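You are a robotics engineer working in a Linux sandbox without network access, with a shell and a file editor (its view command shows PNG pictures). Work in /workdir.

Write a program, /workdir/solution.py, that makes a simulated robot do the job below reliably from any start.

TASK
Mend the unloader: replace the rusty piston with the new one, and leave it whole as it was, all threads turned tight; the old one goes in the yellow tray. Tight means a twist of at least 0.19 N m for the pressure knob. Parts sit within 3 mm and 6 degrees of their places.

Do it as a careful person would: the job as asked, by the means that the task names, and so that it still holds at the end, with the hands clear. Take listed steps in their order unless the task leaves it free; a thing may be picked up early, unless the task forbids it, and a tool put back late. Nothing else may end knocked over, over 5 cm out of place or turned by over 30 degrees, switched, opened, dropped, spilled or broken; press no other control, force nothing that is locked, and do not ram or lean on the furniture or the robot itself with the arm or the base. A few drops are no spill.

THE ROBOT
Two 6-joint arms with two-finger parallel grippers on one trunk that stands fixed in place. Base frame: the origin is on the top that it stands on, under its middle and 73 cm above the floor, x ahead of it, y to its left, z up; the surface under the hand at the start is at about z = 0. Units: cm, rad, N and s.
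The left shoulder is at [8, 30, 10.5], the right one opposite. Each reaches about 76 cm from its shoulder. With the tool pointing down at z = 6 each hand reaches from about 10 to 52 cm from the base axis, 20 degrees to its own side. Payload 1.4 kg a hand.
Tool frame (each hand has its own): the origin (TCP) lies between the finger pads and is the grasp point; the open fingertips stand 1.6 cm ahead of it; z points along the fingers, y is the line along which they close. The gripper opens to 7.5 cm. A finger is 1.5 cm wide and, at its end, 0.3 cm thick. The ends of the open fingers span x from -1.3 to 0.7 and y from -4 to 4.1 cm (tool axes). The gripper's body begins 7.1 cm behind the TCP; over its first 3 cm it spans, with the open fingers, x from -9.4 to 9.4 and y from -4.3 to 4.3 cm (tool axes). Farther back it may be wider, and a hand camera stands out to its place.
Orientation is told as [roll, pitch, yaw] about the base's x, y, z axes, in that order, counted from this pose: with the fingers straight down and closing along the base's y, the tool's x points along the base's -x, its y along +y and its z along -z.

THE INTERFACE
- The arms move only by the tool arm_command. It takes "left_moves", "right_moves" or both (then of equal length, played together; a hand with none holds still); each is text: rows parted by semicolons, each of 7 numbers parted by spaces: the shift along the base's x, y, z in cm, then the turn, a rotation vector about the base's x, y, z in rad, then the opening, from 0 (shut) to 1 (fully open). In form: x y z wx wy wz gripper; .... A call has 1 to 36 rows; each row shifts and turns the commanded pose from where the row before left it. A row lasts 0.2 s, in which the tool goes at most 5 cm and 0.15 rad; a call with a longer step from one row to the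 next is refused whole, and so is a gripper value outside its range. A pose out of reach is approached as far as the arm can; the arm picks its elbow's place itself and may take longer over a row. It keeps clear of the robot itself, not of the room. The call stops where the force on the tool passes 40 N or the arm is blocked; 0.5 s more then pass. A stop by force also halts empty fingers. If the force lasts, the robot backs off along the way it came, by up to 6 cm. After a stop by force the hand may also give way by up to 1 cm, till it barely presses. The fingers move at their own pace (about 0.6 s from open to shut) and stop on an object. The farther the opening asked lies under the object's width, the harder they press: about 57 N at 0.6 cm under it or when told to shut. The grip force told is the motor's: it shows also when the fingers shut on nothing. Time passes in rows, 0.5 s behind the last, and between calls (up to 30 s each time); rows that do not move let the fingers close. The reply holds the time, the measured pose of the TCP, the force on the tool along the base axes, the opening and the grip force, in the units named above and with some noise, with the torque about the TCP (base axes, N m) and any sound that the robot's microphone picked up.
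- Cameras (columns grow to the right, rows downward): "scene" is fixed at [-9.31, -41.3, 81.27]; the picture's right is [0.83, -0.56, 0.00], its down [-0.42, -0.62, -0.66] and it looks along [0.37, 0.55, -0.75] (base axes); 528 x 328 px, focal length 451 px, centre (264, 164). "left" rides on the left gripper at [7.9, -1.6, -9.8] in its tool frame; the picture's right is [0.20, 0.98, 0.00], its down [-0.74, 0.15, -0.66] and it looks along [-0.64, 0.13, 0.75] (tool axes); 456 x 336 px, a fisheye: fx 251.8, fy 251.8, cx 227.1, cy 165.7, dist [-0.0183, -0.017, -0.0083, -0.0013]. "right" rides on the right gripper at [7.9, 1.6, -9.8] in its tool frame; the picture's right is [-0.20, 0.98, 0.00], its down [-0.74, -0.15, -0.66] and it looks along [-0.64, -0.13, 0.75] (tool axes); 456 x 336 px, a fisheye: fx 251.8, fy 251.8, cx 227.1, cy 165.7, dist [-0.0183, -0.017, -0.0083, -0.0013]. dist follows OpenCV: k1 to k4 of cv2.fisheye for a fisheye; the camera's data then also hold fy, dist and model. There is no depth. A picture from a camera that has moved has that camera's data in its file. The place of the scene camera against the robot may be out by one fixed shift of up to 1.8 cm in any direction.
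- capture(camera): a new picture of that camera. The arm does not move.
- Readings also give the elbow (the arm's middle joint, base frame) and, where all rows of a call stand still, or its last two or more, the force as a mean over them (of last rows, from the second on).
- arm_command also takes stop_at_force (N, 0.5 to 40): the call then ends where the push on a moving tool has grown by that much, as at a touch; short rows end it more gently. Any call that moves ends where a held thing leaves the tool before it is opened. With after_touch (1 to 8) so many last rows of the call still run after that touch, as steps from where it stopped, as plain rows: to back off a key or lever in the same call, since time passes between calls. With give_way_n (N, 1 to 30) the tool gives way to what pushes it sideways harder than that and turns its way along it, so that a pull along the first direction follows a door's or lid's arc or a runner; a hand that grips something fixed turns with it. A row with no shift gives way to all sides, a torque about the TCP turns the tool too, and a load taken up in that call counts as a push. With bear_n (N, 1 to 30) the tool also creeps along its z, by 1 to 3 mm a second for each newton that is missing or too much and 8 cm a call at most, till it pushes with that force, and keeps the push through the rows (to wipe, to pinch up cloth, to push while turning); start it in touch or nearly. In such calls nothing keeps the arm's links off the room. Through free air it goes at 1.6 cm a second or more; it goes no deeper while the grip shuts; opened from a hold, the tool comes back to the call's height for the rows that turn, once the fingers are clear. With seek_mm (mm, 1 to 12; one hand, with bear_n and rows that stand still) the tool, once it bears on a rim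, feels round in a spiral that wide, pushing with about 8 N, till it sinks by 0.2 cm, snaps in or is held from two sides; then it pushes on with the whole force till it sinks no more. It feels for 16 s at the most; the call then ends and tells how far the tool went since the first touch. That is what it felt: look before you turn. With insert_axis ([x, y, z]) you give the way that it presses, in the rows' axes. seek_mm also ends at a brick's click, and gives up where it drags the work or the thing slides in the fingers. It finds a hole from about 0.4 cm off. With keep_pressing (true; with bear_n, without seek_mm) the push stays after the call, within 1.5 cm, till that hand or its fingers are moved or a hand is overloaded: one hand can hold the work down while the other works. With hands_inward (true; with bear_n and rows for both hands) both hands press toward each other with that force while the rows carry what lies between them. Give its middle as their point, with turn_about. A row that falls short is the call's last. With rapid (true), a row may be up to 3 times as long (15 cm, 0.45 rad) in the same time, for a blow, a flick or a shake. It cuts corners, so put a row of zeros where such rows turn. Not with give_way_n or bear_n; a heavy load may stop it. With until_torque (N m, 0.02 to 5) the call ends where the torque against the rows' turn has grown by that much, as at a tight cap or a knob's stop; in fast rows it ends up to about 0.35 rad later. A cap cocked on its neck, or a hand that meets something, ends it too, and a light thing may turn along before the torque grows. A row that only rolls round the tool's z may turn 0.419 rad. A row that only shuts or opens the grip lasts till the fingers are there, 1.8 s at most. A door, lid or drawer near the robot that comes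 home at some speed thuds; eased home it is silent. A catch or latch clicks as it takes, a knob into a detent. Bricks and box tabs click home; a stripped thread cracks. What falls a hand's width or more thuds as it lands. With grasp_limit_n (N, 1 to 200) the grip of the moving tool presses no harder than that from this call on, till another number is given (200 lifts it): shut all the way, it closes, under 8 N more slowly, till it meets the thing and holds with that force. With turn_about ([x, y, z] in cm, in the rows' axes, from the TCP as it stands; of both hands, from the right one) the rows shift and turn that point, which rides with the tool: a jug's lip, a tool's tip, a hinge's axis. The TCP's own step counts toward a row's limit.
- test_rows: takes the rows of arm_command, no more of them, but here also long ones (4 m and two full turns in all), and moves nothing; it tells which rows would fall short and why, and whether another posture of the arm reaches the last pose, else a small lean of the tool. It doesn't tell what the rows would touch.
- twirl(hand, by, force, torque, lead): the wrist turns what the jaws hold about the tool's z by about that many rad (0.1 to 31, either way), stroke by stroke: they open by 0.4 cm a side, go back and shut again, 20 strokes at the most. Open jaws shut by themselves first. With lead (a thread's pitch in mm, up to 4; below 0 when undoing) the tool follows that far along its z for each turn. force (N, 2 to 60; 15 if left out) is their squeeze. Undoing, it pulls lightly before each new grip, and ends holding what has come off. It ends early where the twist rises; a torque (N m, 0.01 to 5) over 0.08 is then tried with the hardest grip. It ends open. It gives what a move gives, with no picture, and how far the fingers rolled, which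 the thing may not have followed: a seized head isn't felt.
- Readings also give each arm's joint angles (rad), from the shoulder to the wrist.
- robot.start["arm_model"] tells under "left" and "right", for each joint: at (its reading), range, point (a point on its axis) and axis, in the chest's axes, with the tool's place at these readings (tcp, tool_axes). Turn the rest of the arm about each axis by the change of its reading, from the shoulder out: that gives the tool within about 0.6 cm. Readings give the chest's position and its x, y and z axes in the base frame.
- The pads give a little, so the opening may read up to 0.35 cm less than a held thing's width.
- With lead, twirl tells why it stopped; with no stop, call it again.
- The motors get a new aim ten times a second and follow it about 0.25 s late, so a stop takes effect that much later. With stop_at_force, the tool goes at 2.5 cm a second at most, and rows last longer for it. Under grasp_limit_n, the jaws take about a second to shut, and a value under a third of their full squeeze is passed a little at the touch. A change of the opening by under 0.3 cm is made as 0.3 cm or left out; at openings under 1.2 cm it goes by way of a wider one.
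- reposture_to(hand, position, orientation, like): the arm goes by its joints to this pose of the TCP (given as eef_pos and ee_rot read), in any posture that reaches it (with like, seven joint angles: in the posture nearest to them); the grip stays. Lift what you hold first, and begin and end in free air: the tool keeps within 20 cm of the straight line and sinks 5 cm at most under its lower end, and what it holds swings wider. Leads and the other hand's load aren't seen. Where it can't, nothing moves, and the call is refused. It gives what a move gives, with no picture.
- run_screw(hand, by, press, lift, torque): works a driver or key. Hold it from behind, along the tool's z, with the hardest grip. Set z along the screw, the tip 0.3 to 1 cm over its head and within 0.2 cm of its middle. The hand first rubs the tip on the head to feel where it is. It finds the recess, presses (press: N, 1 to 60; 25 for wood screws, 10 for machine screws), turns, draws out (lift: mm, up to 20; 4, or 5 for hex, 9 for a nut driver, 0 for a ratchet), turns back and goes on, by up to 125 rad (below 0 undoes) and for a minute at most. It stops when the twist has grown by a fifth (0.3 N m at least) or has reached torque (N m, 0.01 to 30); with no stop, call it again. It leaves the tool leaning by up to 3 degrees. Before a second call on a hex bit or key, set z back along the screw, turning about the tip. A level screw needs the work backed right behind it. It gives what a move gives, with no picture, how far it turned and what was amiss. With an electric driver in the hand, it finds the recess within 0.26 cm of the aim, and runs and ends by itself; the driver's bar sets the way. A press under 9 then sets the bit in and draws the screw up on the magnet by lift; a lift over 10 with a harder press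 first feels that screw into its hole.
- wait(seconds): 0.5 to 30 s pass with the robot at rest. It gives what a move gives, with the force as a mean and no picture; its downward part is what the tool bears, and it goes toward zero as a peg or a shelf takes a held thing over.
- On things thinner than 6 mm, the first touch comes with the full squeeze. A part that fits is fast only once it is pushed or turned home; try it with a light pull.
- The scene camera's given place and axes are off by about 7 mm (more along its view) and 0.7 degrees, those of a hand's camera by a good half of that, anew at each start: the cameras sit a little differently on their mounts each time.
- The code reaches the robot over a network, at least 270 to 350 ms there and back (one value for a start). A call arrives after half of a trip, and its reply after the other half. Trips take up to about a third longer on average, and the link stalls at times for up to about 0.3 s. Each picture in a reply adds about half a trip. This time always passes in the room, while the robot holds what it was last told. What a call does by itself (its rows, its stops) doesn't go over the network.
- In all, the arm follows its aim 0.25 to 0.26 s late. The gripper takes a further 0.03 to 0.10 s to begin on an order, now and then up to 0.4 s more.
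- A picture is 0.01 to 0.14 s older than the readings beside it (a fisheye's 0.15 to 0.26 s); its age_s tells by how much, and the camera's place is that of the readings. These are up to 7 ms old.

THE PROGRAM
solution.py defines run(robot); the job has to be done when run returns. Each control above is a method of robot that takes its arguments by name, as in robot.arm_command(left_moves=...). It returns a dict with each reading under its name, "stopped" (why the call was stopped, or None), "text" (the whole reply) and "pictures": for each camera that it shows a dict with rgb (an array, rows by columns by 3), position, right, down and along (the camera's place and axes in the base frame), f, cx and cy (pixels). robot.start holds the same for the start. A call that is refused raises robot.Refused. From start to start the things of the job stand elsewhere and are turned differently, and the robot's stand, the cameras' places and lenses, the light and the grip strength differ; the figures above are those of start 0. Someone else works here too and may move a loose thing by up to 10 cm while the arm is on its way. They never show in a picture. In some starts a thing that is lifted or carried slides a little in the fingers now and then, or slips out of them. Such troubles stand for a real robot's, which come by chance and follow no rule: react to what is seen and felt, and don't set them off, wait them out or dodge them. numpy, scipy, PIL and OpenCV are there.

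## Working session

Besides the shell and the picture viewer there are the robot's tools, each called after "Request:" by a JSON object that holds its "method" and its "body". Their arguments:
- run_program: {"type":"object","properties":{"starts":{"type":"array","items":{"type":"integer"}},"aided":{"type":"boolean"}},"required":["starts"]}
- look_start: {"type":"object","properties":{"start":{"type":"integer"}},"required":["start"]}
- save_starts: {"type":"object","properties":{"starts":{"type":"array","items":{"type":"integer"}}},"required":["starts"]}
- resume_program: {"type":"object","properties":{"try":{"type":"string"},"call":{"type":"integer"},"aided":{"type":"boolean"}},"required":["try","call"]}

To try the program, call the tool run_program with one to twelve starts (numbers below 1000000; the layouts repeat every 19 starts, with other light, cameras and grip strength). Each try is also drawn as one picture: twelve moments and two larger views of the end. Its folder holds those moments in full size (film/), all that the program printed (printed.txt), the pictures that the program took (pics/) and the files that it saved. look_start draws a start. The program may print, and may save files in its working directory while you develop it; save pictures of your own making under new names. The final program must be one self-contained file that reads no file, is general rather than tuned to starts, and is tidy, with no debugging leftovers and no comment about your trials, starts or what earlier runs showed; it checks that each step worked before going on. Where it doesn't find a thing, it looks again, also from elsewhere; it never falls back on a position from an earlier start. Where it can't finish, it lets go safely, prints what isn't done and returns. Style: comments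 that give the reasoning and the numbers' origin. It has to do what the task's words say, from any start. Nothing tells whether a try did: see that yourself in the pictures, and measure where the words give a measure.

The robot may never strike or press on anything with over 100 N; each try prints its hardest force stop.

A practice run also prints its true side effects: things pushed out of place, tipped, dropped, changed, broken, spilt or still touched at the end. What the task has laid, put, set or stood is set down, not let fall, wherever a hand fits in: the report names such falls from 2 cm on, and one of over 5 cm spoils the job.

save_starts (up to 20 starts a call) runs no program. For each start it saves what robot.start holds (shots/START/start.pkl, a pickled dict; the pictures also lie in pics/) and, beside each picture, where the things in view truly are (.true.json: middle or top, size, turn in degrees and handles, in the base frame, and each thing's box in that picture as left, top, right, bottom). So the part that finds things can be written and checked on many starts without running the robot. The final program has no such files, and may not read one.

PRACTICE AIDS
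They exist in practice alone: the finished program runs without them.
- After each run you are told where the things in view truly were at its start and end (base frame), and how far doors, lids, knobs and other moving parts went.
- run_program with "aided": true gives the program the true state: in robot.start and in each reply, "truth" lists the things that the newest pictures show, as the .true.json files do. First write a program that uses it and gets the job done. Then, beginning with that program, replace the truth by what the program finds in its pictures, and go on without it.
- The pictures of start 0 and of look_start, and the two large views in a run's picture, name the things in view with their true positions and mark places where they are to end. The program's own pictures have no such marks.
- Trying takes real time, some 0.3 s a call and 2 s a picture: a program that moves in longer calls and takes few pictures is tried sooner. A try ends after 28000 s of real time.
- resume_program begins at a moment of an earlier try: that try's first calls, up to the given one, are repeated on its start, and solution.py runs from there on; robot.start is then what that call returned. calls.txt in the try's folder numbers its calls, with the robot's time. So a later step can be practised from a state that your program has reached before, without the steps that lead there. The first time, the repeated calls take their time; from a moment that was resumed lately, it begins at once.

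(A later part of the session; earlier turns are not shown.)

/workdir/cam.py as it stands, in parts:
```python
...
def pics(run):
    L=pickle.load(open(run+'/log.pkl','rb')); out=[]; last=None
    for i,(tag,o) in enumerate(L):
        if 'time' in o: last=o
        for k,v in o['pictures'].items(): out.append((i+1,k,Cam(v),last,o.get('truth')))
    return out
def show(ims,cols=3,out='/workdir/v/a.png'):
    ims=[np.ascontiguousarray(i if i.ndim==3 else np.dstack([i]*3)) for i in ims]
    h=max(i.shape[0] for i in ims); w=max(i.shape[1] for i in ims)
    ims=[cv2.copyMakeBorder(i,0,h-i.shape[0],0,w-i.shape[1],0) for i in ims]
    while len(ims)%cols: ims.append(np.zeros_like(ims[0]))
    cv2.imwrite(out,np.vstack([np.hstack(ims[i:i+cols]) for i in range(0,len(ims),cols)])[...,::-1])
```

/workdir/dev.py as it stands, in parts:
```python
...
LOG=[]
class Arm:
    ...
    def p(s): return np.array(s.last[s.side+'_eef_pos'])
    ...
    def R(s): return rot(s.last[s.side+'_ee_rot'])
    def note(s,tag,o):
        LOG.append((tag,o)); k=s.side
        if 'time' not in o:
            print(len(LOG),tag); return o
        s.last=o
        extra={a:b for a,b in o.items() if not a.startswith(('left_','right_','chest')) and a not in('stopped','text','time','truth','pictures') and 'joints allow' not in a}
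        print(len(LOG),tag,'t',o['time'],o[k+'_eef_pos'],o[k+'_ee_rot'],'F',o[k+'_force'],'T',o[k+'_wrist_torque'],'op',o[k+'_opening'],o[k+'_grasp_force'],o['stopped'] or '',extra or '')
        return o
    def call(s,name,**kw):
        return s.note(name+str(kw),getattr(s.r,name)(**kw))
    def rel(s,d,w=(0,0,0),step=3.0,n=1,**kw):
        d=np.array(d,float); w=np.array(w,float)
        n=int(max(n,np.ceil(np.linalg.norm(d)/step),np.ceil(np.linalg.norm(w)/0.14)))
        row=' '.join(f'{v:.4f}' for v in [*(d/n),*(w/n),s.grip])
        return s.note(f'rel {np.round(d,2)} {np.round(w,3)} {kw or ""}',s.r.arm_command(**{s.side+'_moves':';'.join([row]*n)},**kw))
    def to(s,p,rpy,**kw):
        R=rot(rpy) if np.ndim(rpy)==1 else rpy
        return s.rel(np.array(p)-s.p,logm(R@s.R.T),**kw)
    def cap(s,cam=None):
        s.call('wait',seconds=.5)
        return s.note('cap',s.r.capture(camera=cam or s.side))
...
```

Request:
{"method": "resume_program", "body": {"try": "runs/014_start0", "call": 219, "aided": true}}

```text
start 0: the program ran to its end; ended at 545 s after 258 calls; force stops 0; side effects: ul spring is still touched; picture: runs/015_start0/film.png
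truly, at the start (base frame, cm): new piston middle [38.5, 5.2, 2.2], turned -63.0 degrees; pressure knob middle [29.5, 2.0, 7.4], turned -90.0 degrees; scrap top [16.3, -1.6, 0.4], turned 167.0 degrees; green spray tip middle [37.3, 31.5, 2.1], turned -90.0 degrees; red spray tip middle [32.9, 31.5, 2.1], turned -90.0 degrees; nozzle cone middle [30.5, -28.0, 3.4], turned -90.0 degrees; rotor middle [33.5, -36.0, 1.9], turned -90.0 degrees; black spray tip middle [28.5, 31.5, 2.1], turned -90.0 degrees; white spray tip middle [24.1, 31.5, 2.1], turned -90.0 degrees; gauze filter middle [24.5, -36.0, 1.3], turned -90.0 degrees; yellow spray tip middle [19.7, 31.5, 2.1], turned -90.0 degrees; nozzle inlet body middle [30.5, -47.0, 2.2], turned -90.0 degrees; control panel middle [32.0, 51.5, 2.3], turned -90.0 degrees; leaflet middle [57.9, -47.0, 13.3], turned -90.0 degrees; hour meter middle [18.5, 39.0, 1.3], turned -102.0 degrees; leaflet middle [57.9, 51.5, 13.3], turned -90.0 degrees
truly, at the end (base frame, cm): piston guide middle [29.5, 2.0, 5.9], turned -98.0 degrees; blue spring middle [29.5, 2.0, 9.7], turned -91.0 degrees; pressure knob middle [27.6, 15.3, 3.0], turned -59.0 degrees; rusty piston middle [17.1, -1.4, 2.6], turned -93.0 degrees; scrap top [16.3, -1.6, 0.4], turned 167.0 degrees; nozzle cone middle [30.5, -28.0, 3.4], turned -90.0 degrees; rotor middle [33.5, -36.0, 1.9], turned -90.0 degrees; yellow tray middle [16.3, -1.6, 1.1], turned 167.0 degrees; gauze filter middle [24.5, -36.0, 1.3], turned -90.0 degrees; nozzle inlet body middle [30.5, -47.0, 2.2], turned -90.0 degrees; leaflet middle [57.9, -47.0, 13.3], turned -90.0 degrees; leaflet middle [55.7, 5.2, 13.3], turned -90.0 degrees; black spray tip middle [28.5, 31.5, 2.1], turned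 -90.0 degrees; red spray tip middle [32.9, 31.5, 2.1], turned -90.0 degrees; white spray tip middle [24.1, 31.5, 2.1], turned -90.0 degrees; green spray tip middle [37.3, 31.5, 2.1], turned -90.0 degrees
```

```bash
cd /workdir && grep RES runs/015_start0/out.txt | cut -c1-250; tail -2 runs/015_start0/calls.txt; python -c "
from cam import *
P=pics('runs/015_start0'); print([(p[0]) for p in P]); S=[p for p in P]
idx=[3,4,6,7,8,9,10,13,14,15]
show([P[i][2].rgb for i in idx],4)"
```

```text
RES ([29.4, 1.9, 8.3], 1)
RES ([29.5, 2.1, 5.4], 1)
RES ([29.5, 2.0, 5.2], 0)
RES (0, 0) before [29.48  2.11 10.59] ([29.5, 2.1, 8.8], 1) after [29.5   2.07  8.86] ([29.5, 2.1, 7.1], 1) [29.5   1.99  7.64] ([29.5, 2.0, 5.9], 1) ([29.5, 2.0, 5.2], 0)
RES (0.15, 0) before [29.52  2.02 10.53] ([29.7, 2.0, 8.7], 1) after [29.45  2.    9.01] ([29.6, 2.0, 7.2], 1) [29.46  1.97  7.62] ([29.5, 2.0, 5.9], 0) ([29.5, 2.0, 5.2], 0)
RES (0.3, 0) before [29.8   1.94 10.76] ([29.9, 1.9, 9.0], 1) after [29.69  1.91 10.15] ([29.8, 2.0, 8.5], 1) [29.72  1.98  9.38] ([29.8, 2.0, 7.8], 17) ([29.5, 2.0, 5.2], 0)
RES (0.45, 0) before [29.73  1.92 10.47] ([29.8, 2.0, 8.8], 19) after [29.73  1.93  9.55] ([29.8, 2.0, 7.9], 18) [29.66  1.87  9.39] ([29.7, 1.9, 7.8], 18) ([29.5, 2.0, 5.2], 1)
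RES (-0.2, 0) before [29.33  1.92 10.65] ([29.6, 1.9, 8.9], 18) after [29.36  1.86  9.62] ([29.5, 1.9, 8.0], 18) [29.46  1.85  9.45] ([29.7, 2.0, 7.9], 16) ([29.5, 2.0, 5.2], 1)
RES (-0.4, 0) before [29.12  1.87 10.58] ([29.4, 1.9, 8.9], 14) after [29.1   1.85  9.6 ] ([29.4, 1.9, 8.0], 13) [29.1   1.8   9.19] ([29.4, 2.0, 7.3], 3) ([29.4, 2.0, 5.2], 2)
RES (0, 0.2) before [29.08  2.04 10.54] ([29.4, 2.0, 8.9], 4) after [29.11  2.03  9.11] ([29.4, 2.0, 7.5], 4) [29.16  1.99  8.06] ([29.5, 2.0, 6.4], 3) ([29.5, 2.0, 5.2], 0)
RES (0, 0.4) before [29.13  2.31 10.62] ([29.4, 2.2, 9.0], 3) after [29.22  2.31  9.51] ([29.4, 2.1, 7.9], 3) [29.13  2.12  8.1 ] ([29.5, 2.1, 6.5], 3) ([29.5, 2.0, 5.2], 1)
RES (0, -0.3) before [29.1   1.94 10.54] ([29.2, 2.0, 8.9], 4) after [29.07  1.97  9.62] ([29.1, 2.0, 8.0], 3) [28.93  1.92  9.55] ([29.1, 2.0, 8.0], 3) ([29.1, 1.9, 7.8], 3)
RES ([29.5, 2.0, 5.9], 0)
RES (0, 0) before [29.43  2.11 10.87] ([29.6, 2.1, 9.7], 1) after [29.4   2.    9.85] ([29.6, 2.1, 8.7], 1) [29.41  2.02  9.24] ([29.6, 2.1, 8.1], 0) ([29.5, 2.0, 5.9], 0)
RES (0.15, 0) before [29.52  2.   10.97] ([29.7, 2.0, 9.8], 0) after [29.56  2.04  9.96] ([29.7, 2.0, 8.8], 0) [29.51  2.08  9.24] ([29.6, 2.0, 8.1], 1) ([29.5, 2.0, 5.9], 0)
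RES (0.3, 0) before [29.69  2.15 11.04] ([29.8, 2.1, 9.9], 0) after [29.7   2.14 10.12] ([29.8, 2.1, 9.0], 0) [29.68  2.11  9.65] ([29.8, 2.1, 8.5], 1) ([29.5, 2.0, 5.9], 0)
RES (0.45, 0) before [29.92  2.11 10.85] ([30.1, 2.1, 9.7], 0) after [29.87  2.13 10.17] ([30.0, 2.1, 9.0], 0) [29.71  2.03 10.05] ([29.9, 2.1, 9.0], 2) ([29.4, 2.0, 5.9], 2)
RES (-0.2, 0) before [29.19  2.02 11.02] ([29.4, 2.1, 9.9], 1) after [29.12  2.04 10.17] ([29.4, 2.1, 9.0], 1) [29.19  1.93  9.26] ([29.4, 2.0, 8.1], 1) ([29.5, 2.0, 5.9], 0)
RES (-0.4, 0) before [28.84  1.99 11.09] ([29.0, 2.0, 9.9], 1) after [28.83  1.94 10.25] ([29.0, 2.0, 9.1], 1) [28.76  1.96  9.98] ([29.0, 2.0, 8.9], 4) ([29.5, 2.0, 5.9], 0)
RES (0, 0.2) before [29.38  2.37 11.02] ([29.5, 2.3, 9.9], 3) after [29.4   2.39 10.09] ([29.5, 2.4, 9.0], 3) [29.45  2.37  9.65] ([29.6, 2.3, 8.5], 4) ([29.5, 2.0, 5.9], 0)
RES (0, 0.4) before [29.39  2.45 10.98] ([29.5, 2.4, 9.9], 3) after [29.45  2.4  10.14] ([29.6, 2.4, 9.0], 3) [29.42  2.36  9.63] ([29.6, 2.4, 8.6], 4) ([29.5, 2.0, 5.9], 0)
RES (0, -0.3) before [29.24  1.58 10.98] ([29.5, 1.6, 9.8], 3) after [29.22  1.59 10.02] ([29.5, 1.7, 8.9], 3) [29.2   1.56  9.63] ([29.5, 1.7, 8.5], 3) ([29.5, 2.0, 5.9], 0)
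476 543.5 s capture
477 544.7 s arm_command
[1, 3, 5, 7, 9, 11, 15, 16, 19, 22, 26, 29, 32, 34, 36, 38, 40, 41, 43, 45, 47, 49, 51, 52, 54, 56, 58, 60, 62, 63, 65, 67, 69, 71, 73, 74, 76, 78, 80, 82, 84, 85, 87, 89, 91, 93, 95, 96, 98, 100, 102, 104, 106, 107, 109, 111, 113, 115, 117, 118, 120, 122, 124, 126, 128, 129, 131, 133, 139, 140, 143, 146, 150, 153, 156, 158, 160, 162, 164, 165, 167, 169, 171, 173, 175, 176, 178, 180, 182, 184, 186, 187, 189, 191, 193, 195, 197, 198, 200, 202, 204, 206, 208, 209, 211, 213, 215, 217, 219, 220, 222, 224, 226, 228, 230, 231, 233, 235, 237, 239, 241, 242, 244, 246, 248, 250, 252, 253, 255, 257]
```

View /workdir/v/a.png

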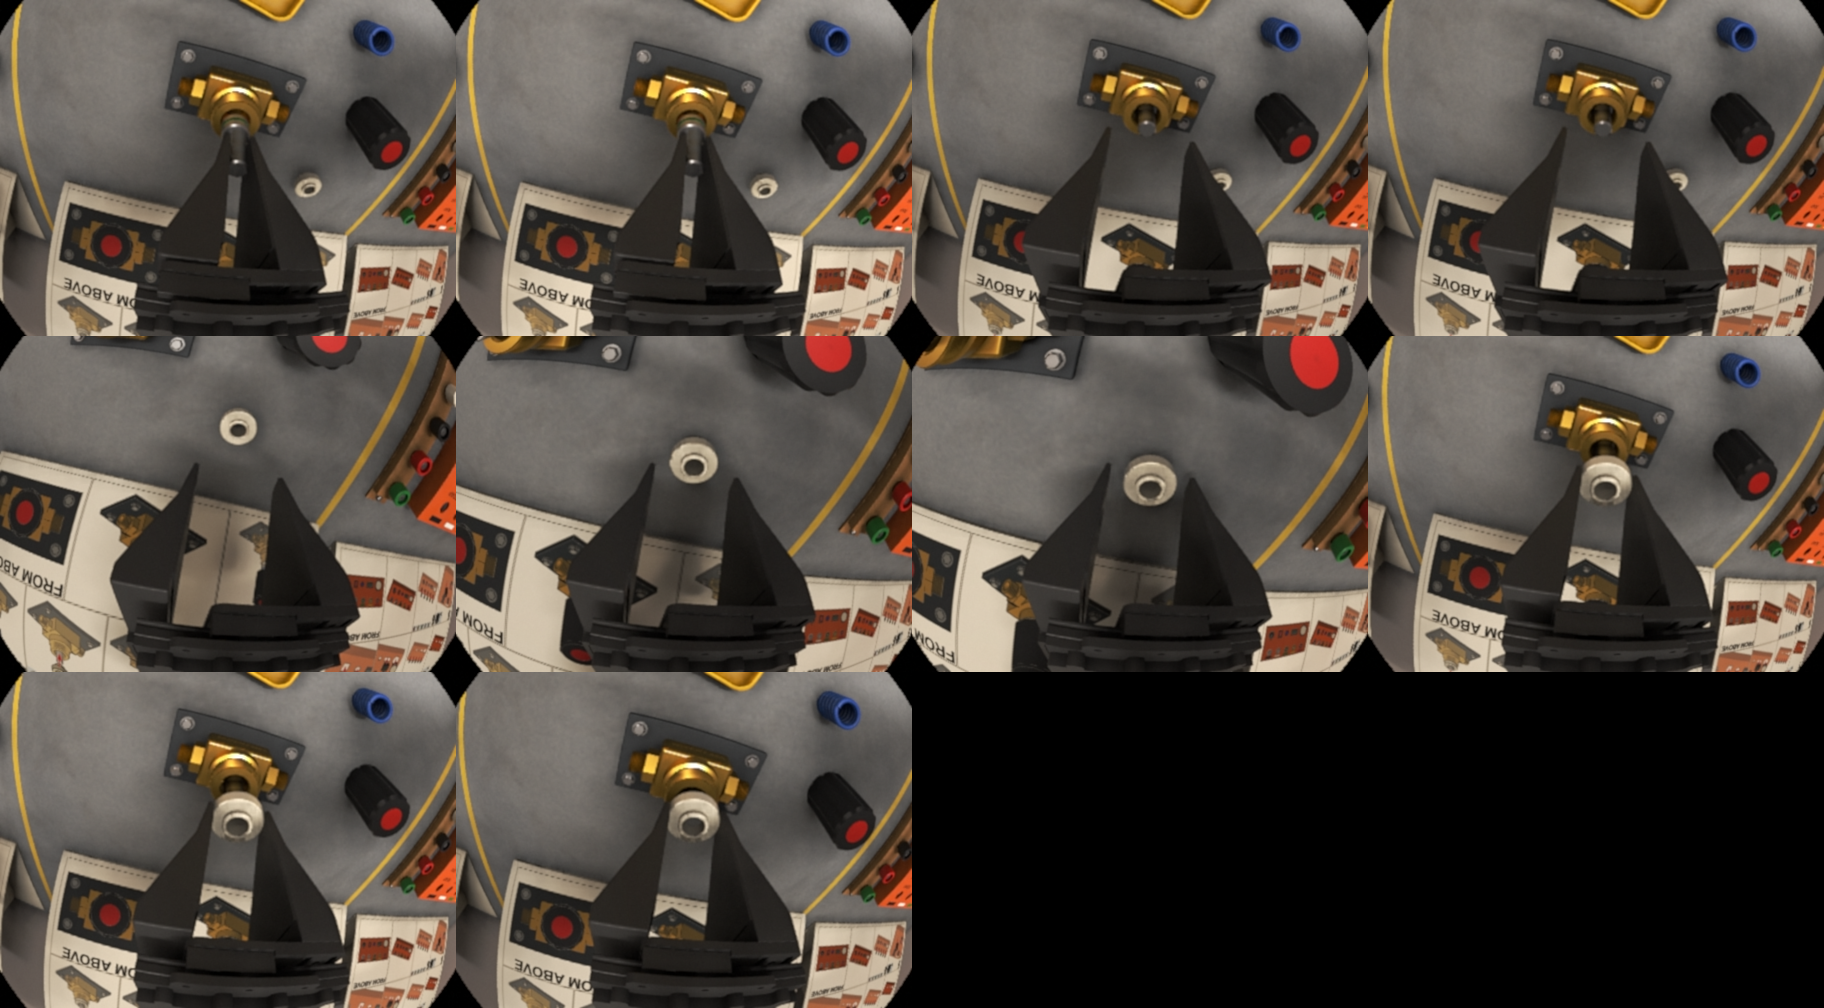

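```bash
cd /workdir
cat > solution.py <<'EOF'
import sys; sys.path.insert(0,'/workdir')
from dev import *
@quiet
def run(robot):
    a=Arm(robot,'left',0)
    def where(n,full=False): 
        o=robot.capture(camera='left'); LOG.append(('cap',o)); t=[t for t in o['truth'] if t['name']==n]
        if full: return t
        return (t[0]['centre'],t[0]['tilt'],t[0]['yaw']) if t else None
    V=np.array([29.5,2.])
    def over(n,z,d=(0,0),yaw=0):
        for k in range(2):
            c=where(n)[0]; a.to([*(a.p[:2]+V+d-c[:2]),z],[0,0,yaw])
    a.rel([0,0,-2],n=6); a.grip=.7; a.rel([0,0,0]); a.rel([0,0,3],n=3); a.cap(); print('RES',where('blue spring'))
    a.grip=1; a.to([27.5,15.3,11],[0,0,0]); a.cap(); a.to([27.5,15.3,3.2],[0,0,0]); a.to([27.5,15.3,3.2],[0,0,0]); a.cap()
    a.grip=0; a.rel([0,0,0],grasp_limit_n=200); a.cap(); a.to([27.5,15.3,13.5],[0,0,0]); a.to([29.4,2,13.6],[0,0,0]); 
    for d in [(0,0),(.2,0),(-.3,0),(0,.4),(0,0)]:
        over('pressure knob',13.6,d)
        s=f'RES {d} before {a.p} {where("pressure knob")}'
        a.rel([0,0,-2.],n=4); s+=f' after {a.p} {where("pressure knob")} {where("blue spring")}'
        a.rel([0,0,-2.],n=4); s+=f'\nRES   {a.p} {where("pressure knob")}'
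        a.rel([0,0,-2.],n=4); s+=f' {a.p} {where("pressure knob")} {a.last["left_force"]}'
        a.rel([0,0,6],n=6); print(s,where("blue spring"))
    over('pressure knob',13.6); a.rel([0,0,-6.],n=12); print(where("pressure knob",1))
EOF
```

```text
(no output)
```

Request:
{"method": "resume_program", "body": {"try": "runs/015_start0", "call": 477, "aided": true}}

```text
start 0: the program ran to its end; ended at 636 s after 94 calls; force stops 0; side effects: ul knob is still touched; picture: runs/016_start0/film.png
truly, at the start (base frame, cm): new piston middle [38.5, 5.2, 2.2], turned -63.0 degrees; pressure knob middle [29.5, 2.0, 7.4], turned -90.0 degrees; scrap top [16.3, -1.6, 0.4], turned 167.0 degrees; green spray tip middle [37.3, 31.5, 2.1], turned -90.0 degrees; red spray tip middle [32.9, 31.5, 2.1], turned -90.0 degrees; nozzle cone middle [30.5, -28.0, 3.4], turned -90.0 degrees; rotor middle [33.5, -36.0, 1.9], turned -90.0 degrees; black spray tip middle [28.5, 31.5, 2.1], turned -90.0 degrees; white spray tip middle [24.1, 31.5, 2.1], turned -90.0 degrees; gauze filter middle [24.5, -36.0, 1.3], turned -90.0 degrees; yellow spray tip middle [19.7, 31.5, 2.1], turned -90.0 degrees; nozzle inlet body middle [30.5, -47.0, 2.2], turned -90.0 degrees; control panel middle [32.0, 51.5, 2.3], turned -90.0 degrees; leaflet middle [57.9, -47.0, 13.3], turned -90.0 degrees; hour meter middle [18.5, 39.0, 1.3], turned -102.0 degrees; leaflet middle [57.9, 51.5, 13.3], turned -90.0 degrees
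truly, at the end (base frame, cm): pressure knob middle [29.5, 2.0, 8.0], turned -60.0 degrees; rusty piston middle [17.1, -1.4, 2.6], turned -93.0 degrees; scrap top [16.3, -1.6, 0.4], turned 167.0 degrees; nozzle cone middle [30.5, -28.0, 3.4], turned -90.0 degrees; rotor middle [33.5, -36.0, 1.9], turned -90.0 degrees; yellow tray middle [16.3, -1.6, 1.1], turned 167.0 degrees; gauze filter middle [24.5, -36.0, 1.3], turned -90.0 degrees; nozzle inlet body middle [30.5, -47.0, 2.2], turned -90.0 degrees; leaflet middle [57.9, -47.0, 13.3], turned -90.0 degrees; leaflet middle [55.7, 5.2, 13.3], turned -90.0 degrees; black spray tip middle [28.5, 31.5, 2.1], turned -90.0 degrees; red spray tip middle [32.9, 31.5, 2.1], turned -90.0 degrees; white spray tip middle [24.1, 31.5, 2.1], turned -90.0 degrees; green spray tip middle [37.3, 31.5, 2.1], turned -90.0 degrees; yellow spray tip middle [19.7, 31.5, 2.1], turned -90.0 degrees; hour meter middle [18.5, 39.0, 1.3], turned -102.0 degrees
```

```bash
cd /workdir && grep RES runs/016_start0/out.txt | cut -c1-250; tail -3 runs/016_start0/out.txt | cut -c1-300; tail -2 runs/016_start0/calls.txt; python -c "
from cam import *
P=pics('runs/016_start0'); print(len(P))
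idx=[0,2,3,4,5,7,8,10]
show([P[i][2].rgb for i in idx],4)"
```

```text
RES ([29.5, 2.0, 8.1], 0, -92.0)
RES (0, 0) before [29.31  2.05 13.51] ([29.5, 2.0, 13.2], 0, -60.0) after [29.3   2.2  11.58] ([29.4, 2.1, 11.3], 1, -60.0) ([29.5, 2.0, 8.1], 0, -92.0)
RES   [29.32  2.2   9.78] ([29.5, 2.2, 9.5], 0, -60.0) [29.35  2.03  8.27] ([29.5, 2.0, 8.0], 0, -60.0) [1.7, -4.3, 4.1] ([29.5, 2.0, 8.1], 0, -92.0)
RES (0.2, 0) before [29.54  2.19 13.6 ] ([29.7, 2.1, 13.3], 0, -60.0) after [29.6   2.14 11.61] ([29.8, 2.1, 11.3], 1, -60.0) ([29.5, 2.0, 8.1], 0, -92.0)
RES   [29.59  2.11  9.67] ([29.7, 2.1, 9.3], 1, -60.0) [29.54  2.06  8.82] ([29.6, 2.0, 8.4], 1, -60.0) [3.0, -1.6, 7.0] ([29.5, 2.0, 8.1], 0, -92.0)
RES (-0.3, 0) before [28.95  2.09 13.4 ] ([29.2, 2.1, 13.1], 1, -60.0) after [28.94  2.06 11.45] ([29.2, 2.1, 11.2], 1, -60.0) ([29.5, 2.0, 8.1], 0, -92.0)
RES   [28.92  1.98  9.48] ([29.2, 2.1, 9.2], 0, -60.0) [28.9   1.99  8.8 ] ([29.2, 2.1, 8.6], 1, -60.0) [1.4, -1.1, 4.6] ([29.4, 2.0, 8.1], 0, -92.0)
RES (0, 0.4) before [29.4   2.51 13.58] ([29.5, 2.4, 13.3], 0, -60.0) after [29.49  2.52 11.53] ([29.7, 2.4, 11.2], 1, -60.0) ([29.5, 2.1, 8.1], 0, -92.0)
RES   [29.54  2.49  9.74] ([29.6, 2.5, 9.5], 0, -60.0) [29.38  2.49  9.6 ] ([29.6, 2.6, 9.4], 2, -60.0) [2.3, -0.7, 10.1] ([29.5, 2.1, 8.1], 0, -91.0)
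RES (0, 0) before [29.24  1.97 13.54] ([29.5, 1.9, 13.3], 0, -60.0) after [29.31  1.96 11.43] ([29.5, 2.0, 11.2], 1, -60.0) ([29.5, 2.1, 8.1], 0, -91.0)
RES   [29.21  1.99  9.42] ([29.5, 2.0, 9.1], 1, -60.0) [29.29  1.94  8.26] ([29.5, 2.0, 8.0], 0, -60.0) [2.2, -4.6, 5.8] ([29.5, 2.1, 8.1], 0, -91.0)
92 rel [0.   0.   0.03] [-0.     0.004 -0.002]  t 631.8 [29.25, 2.0, 13.6] [0.002, 0.008, -0.002] F [-3.2, 3.8, -1.7] T [-0.03, -0.02, 0.01] op 4.42 56.5  
93 rel [ 0.  0. -6.] [0. 0. 0.]  t 635.0 [29.29, 1.95, 8.28] [0.003, 0.005, 0.0] F [3.7, -3.5, 6.4] T [0.33, 0.04, 0.03] op 4.42 56.8  
[{'name': 'pressure knob', 'centre': [29.5, 2.0, 8.0], 'size': [4.5, 4.5, 6.0], 'yaw': -60.0, 'tilt': 0, 'foot_top_z': [5.0, 11.0]}]
570 635.0 s arm_command
571 635.3 s capture
48
```

View /workdir/v/a.png

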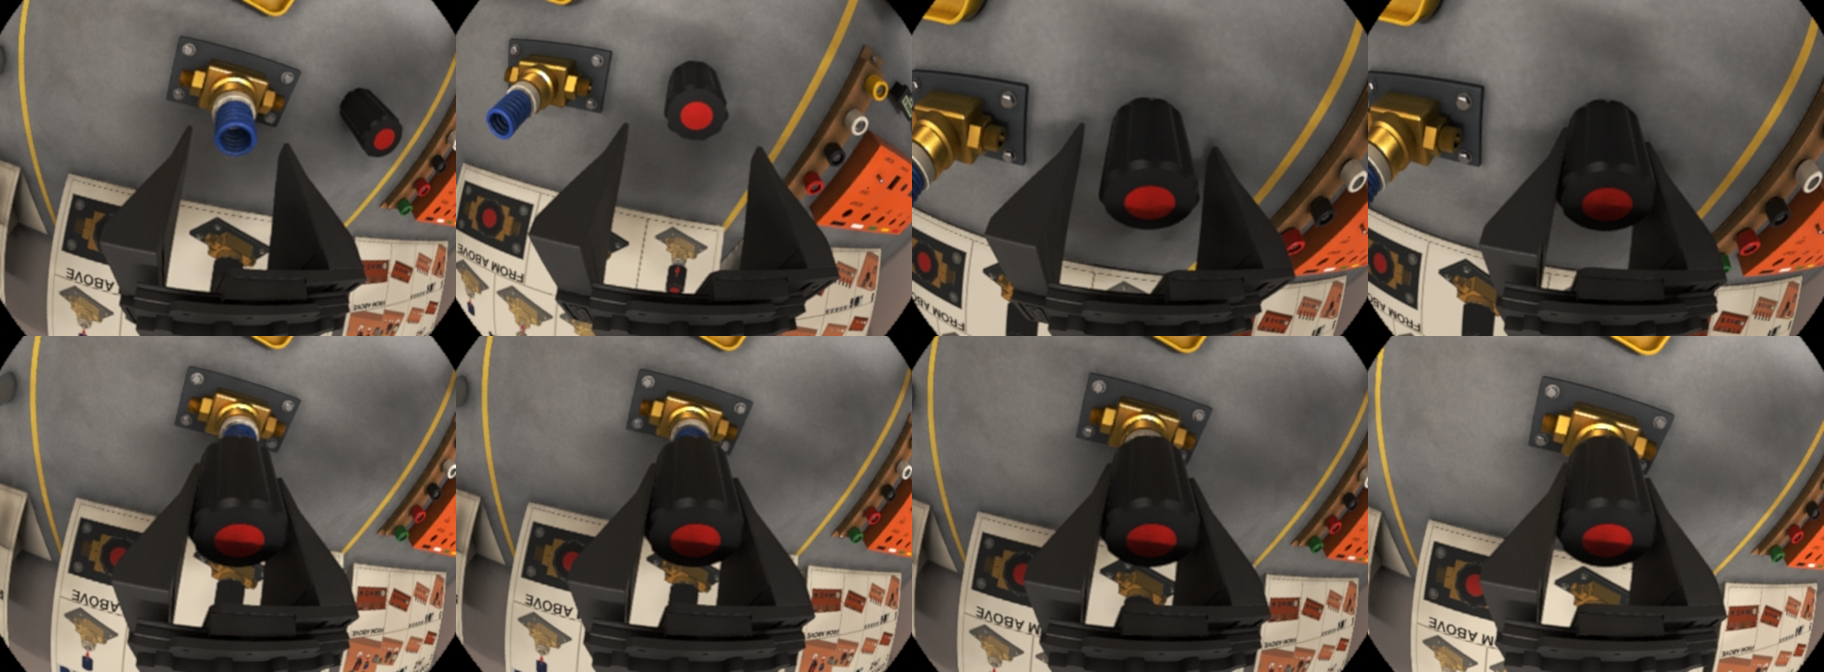

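```bash
cd /workdir && cat > solution.py <<'EOF'
import sys; sys.path.insert(0,'/workdir')
from dev import *
@quiet
def run(robot):
    a=Arm(robot,'left',0)
    def where(n='pressure knob',full=False): 
        o=robot.capture(camera='left'); LOG.append(('cap',o)); t=[t for t in o['truth'] if t['name']==n]
        if full: return t
        print('RES',(t[0]['centre'],t[0]['tilt'],t[0]['yaw']) if t else None)
    def roll(w,**kw):
        n=int(np.ceil(abs(w)/.3)); z=-a.R[:,2]
        row=' '.join(f'{v:.4f}' for v in [0,0,0,*(z*w/n),a.grip])
        a.note(f'roll {w}',a.r.arm_command(left_moves=';'.join([row]*n),**kw))
    a.rel([0,0,0],[0,0,-2.],until_torque=.25); where()
    for k in range(10):
        a.grip=.75; a.rel([0,0,0]); a.to([29.35,2,7.9],[0,0,-.5]); a.to([29.35,2,7.9],[0,0,1.]);
        a.grip=0; a.rel([0,0,0]); y0=a.last['left_ee_rot'][2]
        a.rel([0,0,-.07],[0,0,-3.],until_torque=.25); where(); a.call('wait',seconds=.5)
        if a.last['left_ee_rot'][2]>-1.8: break
EOF
```

```text
(no output)
```

Request:
{"method": "resume_program", "body": {"try": "runs/016_start0", "call": 570, "aided": true}}

```text
start 0: the program ran to its end; ended at 767 s after 58 calls; force stops 0; side effects: ul knob is still touched; picture: runs/017_start0/film.png
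truly, at the start (base frame, cm): new piston middle [38.5, 5.2, 2.2], turned -63.0 degrees; pressure knob middle [29.5, 2.0, 7.4], turned -90.0 degrees; scrap top [16.3, -1.6, 0.4], turned 167.0 degrees; green spray tip middle [37.3, 31.5, 2.1], turned -90.0 degrees; red spray tip middle [32.9, 31.5, 2.1], turned -90.0 degrees; nozzle cone middle [30.5, -28.0, 3.4], turned -90.0 degrees; rotor middle [33.5, -36.0, 1.9], turned -90.0 degrees; black spray tip middle [28.5, 31.5, 2.1], turned -90.0 degrees; white spray tip middle [24.1, 31.5, 2.1], turned -90.0 degrees; gauze filter middle [24.5, -36.0, 1.3], turned -90.0 degrees; yellow spray tip middle [19.7, 31.5, 2.1], turned -90.0 degrees; nozzle inlet body middle [30.5, -47.0, 2.2], turned -90.0 degrees; control panel middle [32.0, 51.5, 2.3], turned -90.0 degrees; leaflet middle [57.9, -47.0, 13.3], turned -90.0 degrees; hour meter middle [18.5, 39.0, 1.3], turned -102.0 degrees; leaflet middle [57.9, 51.5, 13.3], turned -90.0 degrees
truly, at the end (base frame, cm): pressure knob middle [29.5, 2.0, 7.4], turned -51.0 degrees; rusty piston middle [17.1, -1.4, 2.6], turned -93.0 degrees; scrap top [16.3, -1.6, 0.4], turned 167.0 degrees; nozzle cone middle [30.5, -28.0, 3.4], turned -90.0 degrees; rotor middle [33.5, -36.0, 1.9], turned -90.0 degrees; yellow tray middle [16.3, -1.6, 1.1], turned 167.0 degrees; gauze filter middle [24.5, -36.0, 1.3], turned -90.0 degrees; nozzle inlet body middle [30.5, -47.0, 2.2], turned -90.0 degrees; leaflet middle [57.9, -47.0, 13.3], turned -90.0 degrees; leaflet middle [55.7, 5.2, 13.3], turned -90.0 degrees; black spray tip middle [28.5, 31.5, 2.1], turned -90.0 degrees; red spray tip middle [32.9, 31.5, 2.1], turned -90.0 degrees; white spray tip middle [24.1, 31.5, 2.1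], turned -90.0 degrees; green spray tip middle [37.3, 31.5, 2.1], turned -90.0 degrees; yellow spray tip middle [19.7, 31.5, 2.1], turned -90.0 degrees; hour meter middle [18.5, 39.0, 1.3], turned -102.0 degrees
```

```bash
cd /workdir && grep -E "RES|torque|wait" runs/017_start0/out.txt | cut -c1-330; tail -2 runs/017_start0/calls.txt; cat runs/017_start0/printed.txt | head
```

```text
1 rel [0. 0. 0.] [ 0.  0. -2.] {'until_torque': 0.25} t 638.8 [29.9, 1.66, 8.41] [0.03, -0.011, -1.997] F [3.6, -3.7, 3.0] T [0.38, 0.42, 0.07] op 4.42 56.9  
RES ([29.5, 2.0, 8.0], 0, -175.0)
7 rel [ 0.    0.   -0.07] [ 0.  0. -3.] {'until_torque': 0.25} t 653.4 [29.74, 1.29, 8.13] [0.012, -0.035, -2.0] F [3.2, -4.3, 3.1] T [0.26, 0.38, 0.11] op 4.4 56.7  
RES ([29.5, 2.0, 7.9], 0, 18.0)
9 wait{'seconds': 0.5} t 655.1 [29.74, 1.32, 8.12] [0.012, -0.035, -1.999] F [2.6, -3.0, 1.3] T [0.01, 0.21, 0.02] op 4.4 56.6  
14 rel [ 0.    0.   -0.07] [ 0.  0. -3.] {'until_torque': 0.25} t 669.4 [29.78, 1.22, 8.24] [0.014, -0.035, -1.99] F [2.1, -3.2, 3.1] T [0.18, 0.28, 0.05] op 4.4 56.9  
RES ([29.5, 2.0, 7.8], 0, -152.0)
16 wait{'seconds': 0.5} t 671.2 [29.77, 1.24, 8.24] [0.012, -0.033, -1.99] F [2.3, -2.5, 2.1] T [0.02, 0.18, 0.03] op 4.4 57.1  
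21 rel [ 0.    0.   -0.07] [ 0.  0. -3.] {'until_torque': 0.25} t 686.0 [29.66, 1.21, 8.19] [0.022, -0.042, -2.0] F [0.3, -1.7, 0.3] T [0.3, 0.46, 0.08] op 4.4 56.7  
RES ([29.5, 2.0, 7.7], 0, 34.0)
23 wait{'seconds': 0.5} t 687.7 [29.66, 1.22, 8.2] [0.023, -0.04, -2.002] F [2.4, -2.6, 1.2] T [0.06, 0.37, 0.07] op 4.4 56.3  
28 rel [ 0.    0.   -0.07] [ 0.  0. -3.] {'until_torque': 0.25} t 701.9 [29.75, 1.3, 8.12] [0.014, -0.026, -1.991] F [4.0, -3.1, 2.3] T [0.02, 0.44, 0.06] op 4.4 56.9  
RES ([29.5, 2.0, 7.7], 0, -133.0)
30 wait{'seconds': 0.5} t 703.6 [29.74, 1.31, 8.11] [0.014, -0.026, -1.991] F [2.0, -1.4, 1.4] T [0.08, 0.38, 0.03] op 4.4 56.6  
35 rel [ 0.    0.   -0.07] [ 0.  0. -3.] {'until_torque': 0.25} t 717.7 [29.8, 1.4, 8.15] [0.016, -0.023, -1.99] F [2.7, -2.7, 1.6] T [-0.07, 0.08, 0.07] op 4.4 56.7  
RES ([29.5, 2.0, 7.6], 0, 59.0)
37 wait{'seconds': 0.5} t 719.4 [29.8, 1.42, 8.13] [0.014, -0.023, -1.99] F [2.7, -1.3, 1.3] T [-0.02, 0.14, 0.01] op 4.4 57.1  
42 rel [ 0.    0.   -0.07] [ 0.  0. -3.] {'until_torque': 0.25} t 733.8 [29.76, 1.29, 8.23] [0.016, -0.024, -1.995] F [2.4, -3.5, 1.8] T [0.19, 0.33, 0.07] op 4.42 56.7  
RES ([29.5, 2.0, 7.5], 0, -112.0)
44 wait{'seconds': 0.5} t 735.5 [29.77, 1.32, 8.22] [0.016, -0.022, -1.995] F [2.4, -2.3, 1.1] T [0.01, 0.12, 0.04] op 4.42 56.3  
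49 rel [ 0.    0.   -0.07] [ 0.  0. -3.] {'until_torque': 0.25} t 749.6 [29.73, 1.31, 8.24] [0.016, -0.037, -1.994] F [2.8, -3.3, 2.1] T [-0.08, 0.35, 0.09] op 4.4 56.7  
RES ([29.5, 2.0, 7.5], 0, 77.0)
51 wait{'seconds': 0.5} t 751.3 [29.73, 1.32, 8.23] [0.014, -0.037, -1.992] F [2.4, -1.4, 1.4] T [-0.01, 0.22, 0.02] op 4.4 56.8  
56 rel [ 0.    0.   -0.07] [ 0.  0. -3.] {'until_torque': 0.25} t 765.0 [29.97, 1.47, 7.99] [0.011, -0.035, -1.251] F [0.6, 0.7, 0.6] T [-0.14, 0.13, -0.08] op 4.4 57.4 stopped in row 18 (left hand): the torque grew by the amount asked; the commanded pose is now the measured one {'stopped in row 18 (left hand)': 'the torque grew
RES ([29.5, 2.0, 7.4], 0, -51.0)
58 wait{'seconds': 0.5} t 766.7 [29.97, 1.48, 7.99] [0.011, -0.033, -1.253] F [1.3, -0.1, -0.5] T [0.0, -0.01, -0.06] op 4.4 57.4  
627 765.3 s capture
628 766.7 s wait
```

```bash
cd /workdir && cat > solution.py <<'EOF'
import sys; sys.path.insert(0,'/workdir')
from dev import *
@quiet
def run(robot):
    a=Arm(robot,'left',0)
    def where(n='pressure knob',full=False): 
        o=robot.capture(camera='left'); LOG.append(('cap',o)); t=[t for t in o['truth'] if t['name']==n]
        return (t[0]['centre'],t[0]['tilt'],t[0]['yaw']) if t else None
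    for k in range(14):
        w=-.04
        o=robot.arm_command(left_moves=f'0 0 0 0 0 {w} 0;0 0 0 0 0 0 0;0 0 0 0 0 0 0;0 0 0 0 0 0 0;0 0 0 0 0 0 0')
        print('RES',k,o['left_eef_pos'],o['left_ee_rot'],o['left_force'],o['left_wrist_torque'],o['left_joint angles'][-1],where(),o['stopped'],[l for l in o['text'].split('\n') if 'sound' in l or 'heard' in l or 'crack' in l])
    print(o['text'])
EOF
```

```text
(no output)
```

Request:
{"method": "resume_program", "body": {"try": "runs/017_start0", "call": 628, "aided": true}}

```text
start 0: the program ran to its end; ended at 799 s after 28 calls; force stops 0; side effects: ul knob is still touched; picture: runs/018_start0/film.png
truly, at the start (base frame, cm): new piston middle [38.5, 5.2, 2.2], turned -63.0 degrees; pressure knob middle [29.5, 2.0, 7.4], turned -90.0 degrees; scrap top [16.3, -1.6, 0.4], turned 167.0 degrees; green spray tip middle [37.3, 31.5, 2.1], turned -90.0 degrees; red spray tip middle [32.9, 31.5, 2.1], turned -90.0 degrees; nozzle cone middle [30.5, -28.0, 3.4], turned -90.0 degrees; rotor middle [33.5, -36.0, 1.9], turned -90.0 degrees; black spray tip middle [28.5, 31.5, 2.1], turned -90.0 degrees; white spray tip middle [24.1, 31.5, 2.1], turned -90.0 degrees; gauze filter middle [24.5, -36.0, 1.3], turned -90.0 degrees; yellow spray tip middle [19.7, 31.5, 2.1], turned -90.0 degrees; nozzle inlet body middle [30.5, -47.0, 2.2], turned -90.0 degrees; control panel middle [32.0, 51.5, 2.3], turned -90.0 degrees; leaflet middle [57.9, -47.0, 13.3], turned -90.0 degrees; hour meter middle [18.5, 39.0, 1.3], turned -102.0 degrees; leaflet middle [57.9, 51.5, 13.3], turned -90.0 degrees
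truly, at the end (base frame, cm): pressure knob middle [29.5, 2.0, 7.4], turned -61.0 degrees; rusty piston middle [17.1, -1.4, 2.6], turned -93.0 degrees; scrap top [16.3, -1.6, 0.4], turned 167.0 degrees; nozzle cone middle [30.5, -28.0, 3.4], turned -90.0 degrees; rotor middle [33.5, -36.0, 1.9], turned -90.0 degrees; yellow tray middle [16.3, -1.6, 1.1], turned 167.0 degrees; gauze filter middle [24.5, -36.0, 1.3], turned -90.0 degrees; nozzle inlet body middle [30.5, -47.0, 2.2], turned -90.0 degrees; leaflet middle [57.9, -47.0, 13.3], turned -90.0 degrees; leaflet middle [55.7, 5.2, 13.3], turned -90.0 degrees; black spray tip middle [28.5, 31.5, 2.1], turned -90.0 degrees; red spray tip middle [32.9, 31.5, 2.1], turned -90.0 degrees; white spray tip middle [24.1, 31.5, 2.1], turned -90.0 degrees; green spray tip middle [37.3, 31.5, 2.1], turned -90.0 degrees; yellow spray tip middle [19.7, 31.5, 2.1], turned -90.0 degrees; hour meter middle [18.5, 39.0, 1.3], turned -102.0 degrees
```

```bash
cd /workdir && cut -c1-230 runs/018_start0/out.txt | head -40
```

```text
RES 0 [29.92, 1.44, 7.98] [0.012, -0.038, -1.257] [1.7, -0.4, 0.1] [0.01, 0.15, 0.12] -0.344 ([29.5, 2.0, 7.4], 0, -51.0) None []
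RES 1 [29.91, 1.43, 7.98] [0.01, -0.038, -1.285] [0.4, -0.7, -0.3] [0.16, -0.06, 0.32] -0.368 ([29.5, 2.0, 7.4], 0, -53.0) None []
RES 2 [29.93, 1.42, 7.99] [0.012, -0.038, -1.319] [-0.6, -0.5, 0.6] [0.06, 0.03, 0.28] -0.4 ([29.5, 2.0, 7.4], 0, -55.0) None []
RES 3 [29.92, 1.41, 7.99] [0.01, -0.037, -1.353] [0.4, -0.1, -0.3] [0.06, -0.2, 0.33] -0.431 ([29.5, 2.0, 7.4], 0, -56.0) None []
RES 4 [29.94, 1.42, 7.99] [0.011, -0.04, -1.396] [-1.5, 0.6, 0.5] [0.07, -0.39, 0.34] -0.473 ([29.5, 2.0, 7.4], 0, -59.0) None []
RES 5 [29.92, 1.39, 7.99] [0.011, -0.038, -1.431] [0.2, -1.4, -0.3] [0.03, -0.3, 0.37] -0.503 ([29.5, 2.0, 7.4], 0, -61.0) None []
RES 6 [29.9, 1.4, 8.0] [0.014, -0.042, -1.442] [-0.4, 0.1, 0.5] [0.01, -0.04, 0.66] -0.511 ([29.5, 2.0, 7.4], 0, -61.0) None []
RES 7 [29.9, 1.4, 8.0] [0.014, -0.04, -1.475] [-0.5, -1.5, 1.7] [0.08, -0.11, 0.74] -0.543 ([29.5, 2.0, 7.4], 0, -61.0) None []
RES 8 [29.89, 1.31, 8.03] [0.016, -0.04, -1.503] [0.4, -2.0, 0.3] [0.02, -0.08, 0.76] -0.567 ([29.5, 2.0, 7.4], 0, -61.0) None []
RES 9 [29.89, 1.29, 8.03] [0.015, -0.049, -1.538] [1.1, -1.9, 0.9] [0.09, 0.04, 0.9] -0.6 ([29.5, 2.0, 7.4], 0, -61.0) None []
RES 10 [29.87, 1.25, 8.03] [0.014, -0.051, -1.562] [-0.6, -2.6, 0.1] [0.1, -0.19, 0.99] -0.623 ([29.5, 2.0, 7.4], 0, -61.0) None []
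RES 11 [29.83, 1.16, 8.05] [0.018, -0.058, -1.597] [-0.8, -1.1, 0.3] [0.05, -0.3, 1.01] -0.653 ([29.5, 2.0, 7.4], 0, -61.0) None []
RES 12 [29.86, 1.06, 8.05] [0.021, -0.059, -1.633] [1.2, -3.5, 1.6] [0.19, 0.18, 1.15] -0.686 ([29.5, 2.0, 7.4], 0, -61.0) None []
RES 13 [29.8, 0.89, 8.04] [0.021, -0.063, -1.719] [-0.7, -1.7, 0.2] [0.01, -0.18, 0.73] -0.764 ([29.5, 2.0, 7.4], 0, -61.0) None []
time: 797.9
left_eef_pos: [29.8, 0.89, 8.04]
left_ee_rot: [0.021, -0.063, -1.719]
left_force: [-0.7, -1.7, 0.2]
left_mean force: [-1.27, -1.11, 0.19]
left_wrist_torque: [0.01, -0.18, 0.73]
left_opening: 4.37
left_grasp_force: 56.2
left_joint angles: [0.953, 0.476, 0.0, 1.401, 1.206, 1.543, -0.764]
left_elbow: [14.2, 18.49, 33.99]
right_eef_pos: [39.75, -29.74, 12.13]
right_ee_rot: [0.003, 0.028, 0.0]
right_force: [0.7, -0.7, 0.1]
right_mean force: [0.03, -0.18, -0.24]
right_wrist_torque: [-0.01, 0.0, -0.02]
right_opening: 7.5
right_grasp_force: 0.0
right_joint angles: [0.005, 0.457, 0.0, 1.281, 1.431, 1.567, 0.005]
right_elbow: [19.71, -29.91, 34.23]
left joints allow a turn about the tool's z of: [1.222, -2.967]
chest position: [-0.0, 0.0, 10.51]
chest axes: [[1.0, 0.0, 0.0], [0.0, 1.0, 0.0], [0.0, 0.0, 1.0]]
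```

```bash
cd /workdir
cat > solution.py <<'EOF'
import sys; sys.path.insert(0,'/workdir')
from dev import *
@quiet
def run(robot):
    a=Arm(robot,'left',1); D=[]; rng=np.random.default_rng(0)
    def step(d,w=(0,0,0),n=1,pad=0):
        d=np.array(d,float); w=np.array(w,float)
        row=' '.join(f'{v:.4f}' for v in [*(d/n),*(w/n),1])
        o=robot.arm_command(left_moves=';'.join([row]*n+['0 0 0 0 0 0 1']*pad)); a.last=o
        D.append((d,w,o['time'],o['left_eef_pos'],o['left_ee_rot'],o['left_joint angles'],o['left_force'],pad))
    step([0,0,0]); step([-14,-12,1],n=6); step([0,0,0]); step([0,0,0])
    for ax in range(3):
        for s in [1]*6+[-1]*12+[1]*6:
            step(np.eye(3)[ax]*.1*s)
    for k in range(25): step(rng.normal(0,.3,3))
    for k in range(10): step(rng.normal(0,1.5,3)*[1,1,.5],n=2); step([0,0,0])
    pickle.dump(D,open('steps.pkl','wb'))
EOF
```

```text
(no output)
```

Request:
{"method": "run_program", "body": {"starts": [0,3], "aided": true}}

```text
start 0: the program ran to its end; ended at 125 s after 121 calls; force stops 0; side effects: none; picture: runs/019_start0/film.png
truly, at the start (base frame, cm): new piston middle [38.5, 5.2, 2.2], turned -63.0 degrees; pressure knob middle [29.5, 2.0, 7.4], turned -90.0 degrees; scrap top [16.3, -1.6, 0.4], turned 167.0 degrees; green spray tip middle [37.3, 31.5, 2.1], turned -90.0 degrees; red spray tip middle [32.9, 31.5, 2.1], turned -90.0 degrees; nozzle cone middle [30.5, -28.0, 3.4], turned -90.0 degrees; rotor middle [33.5, -36.0, 1.9], turned -90.0 degrees; black spray tip middle [28.5, 31.5, 2.1], turned -90.0 degrees; white spray tip middle [24.1, 31.5, 2.1], turned -90.0 degrees; gauze filter middle [24.5, -36.0, 1.3], turned -90.0 degrees; yellow spray tip middle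 [19.7, 31.5, 2.1], turned -90.0 degrees; nozzle inlet body middle [30.5, -47.0, 2.2], turned -90.0 degrees; control panel middle [32.0, 51.5, 2.3], turned -90.0 degrees; leaflet middle [57.9, -47.0, 13.3], turned -90.0 degrees; hour meter middle [18.5, 39.0, 1.3], turned -102.0 degrees; leaflet middle [57.9, 51.5, 13.3], turned -90.0 degrees
truly, at the end (base frame, cm): new piston middle [38.5, 5.2, 2.2], turned -63.0 degrees; pressure knob middle [29.5, 2.0, 7.4], turned -90.0 degrees; scrap top [16.3, -1.6, 0.4], turned 167.0 degrees; nozzle cone middle [30.5, -28.0, 3.4], turned -90.0 degrees; rotor middle [33.5, -36.0, 1.9], turned -90.0 degrees; yellow spray tip middle [19.7, 31.5, 2.1], turned -90.0 degrees; white spray tip middle [24.1, 31.5, 2.1], turned -90.0 degrees; black spray tip middle [28.5, 31.5, 2.1], turned -90.0 degrees; gauze filter middle [24.5, -36.0, 1.3], turned -90.0 degrees; red spray tip middle [32.9, 31.5, 2.1], turned -90.0 degrees; nozzle inlet body middle [30.5, -47.0, 2.2], turned -90.0 degrees; hour meter middle [18.5, 39.0, 1.3], turned -102.0 degrees; leaflet middle [57.9, -47.0, 13.3], turned -90.0 degrees; green spray tip middle [37.3, 31.5, 2.1], turned -90.0 degrees; yellow tray middle [16.3, -1.6, 1.1], turned 167.0 degrees; pressure gauge middle [18.3, 47.0, 1.4], turned -65.0 degrees

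start 3: the program ran to its end; ended at 131 s after 121 calls; force stops 0; side effects: none; picture: runs/019_start3/film.png
truly, at the start (base frame, cm): new piston middle [29.6, -9.5, 2.2], turned 134.0 degrees; pressure knob middle [34.5, 2.0, 7.4], turned -90.0 degrees; scrap top [19.3, 7.3, 0.4], turned 152.0 degrees; red spray tip middle [37.9, 31.5, 2.1], turned -90.0 degrees; green spray tip middle [42.3, 31.5, 2.1], turned -90.0 degrees; black spray tip middle [33.5, 31.5, 2.1], turned -90.0 degrees; nozzle cone middle [35.5, -28.0, 3.4], turned -90.0 degrees; rotor middle [38.5, -36.0, 1.9], turned -90.0 degrees; white spray tip middle [29.1, 31.5, 2.1], turned -90.0 degrees; gauze filter middle [29.5, -36.0, 1.3], turned -90.0 degrees; yellow spray tip middle [24.7, 31.5, 2.1], turned -90.0 degrees; hour meter middle [23.5, 39.0, 1.3], turned -102.0 degrees; nozzle inlet body middle [35.5, -47.0, 2.2], turned -90.0 degrees; control panel middle [37.0, 51.5, 2.3], turned -90.0 degrees; pressure gauge middle [23.3, 47.0, 1.4], turned -65.0 degrees; leaflet middle [52.3, 7.2, 13.3], turned -90.0 degrees
truly, at the end (base frame, cm): new piston middle [29.6, -9.5, 2.2], turned 134.0 degrees; pressure knob middle [34.5, 2.0, 7.4], turned -90.0 degrees; scrap top [19.3, 7.3, 0.4], turned 152.0 degrees; nozzle cone middle [35.5, -28.0, 3.4], turned -90.0 degrees; rotor middle [38.5, -36.0, 1.9], turned -90.0 degrees; gauze filter middle [29.5, -36.0, 1.3], turned -90.0 degrees; yellow spray tip middle [24.7, 31.5, 2.1], turned -90.0 degrees; white spray tip middle [29.1, 31.5, 2.1], turned -90.0 degrees; yellow tray middle [19.3, 7.3, 1.1], turned 152.0 degrees; nozzle inlet body middle [35.5, -47.0, 2.2], turned -90.0 degrees; black spray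 tip middle [33.5, 31.5, 2.1], turned -90.0 degrees; hour meter middle [23.5, 39.0, 1.3], turned -102.0 degrees; red spray tip middle [37.9, 31.5, 2.1], turned -90.0 degrees; leaflet middle [62.9, -47.0, 13.3], turned -90.0 degrees; green spray tip middle [42.3, 31.5, 2.1], turned -90.0 degrees; pressure gauge middle [23.3, 47.0, 1.4], turned -65.0 degrees
```

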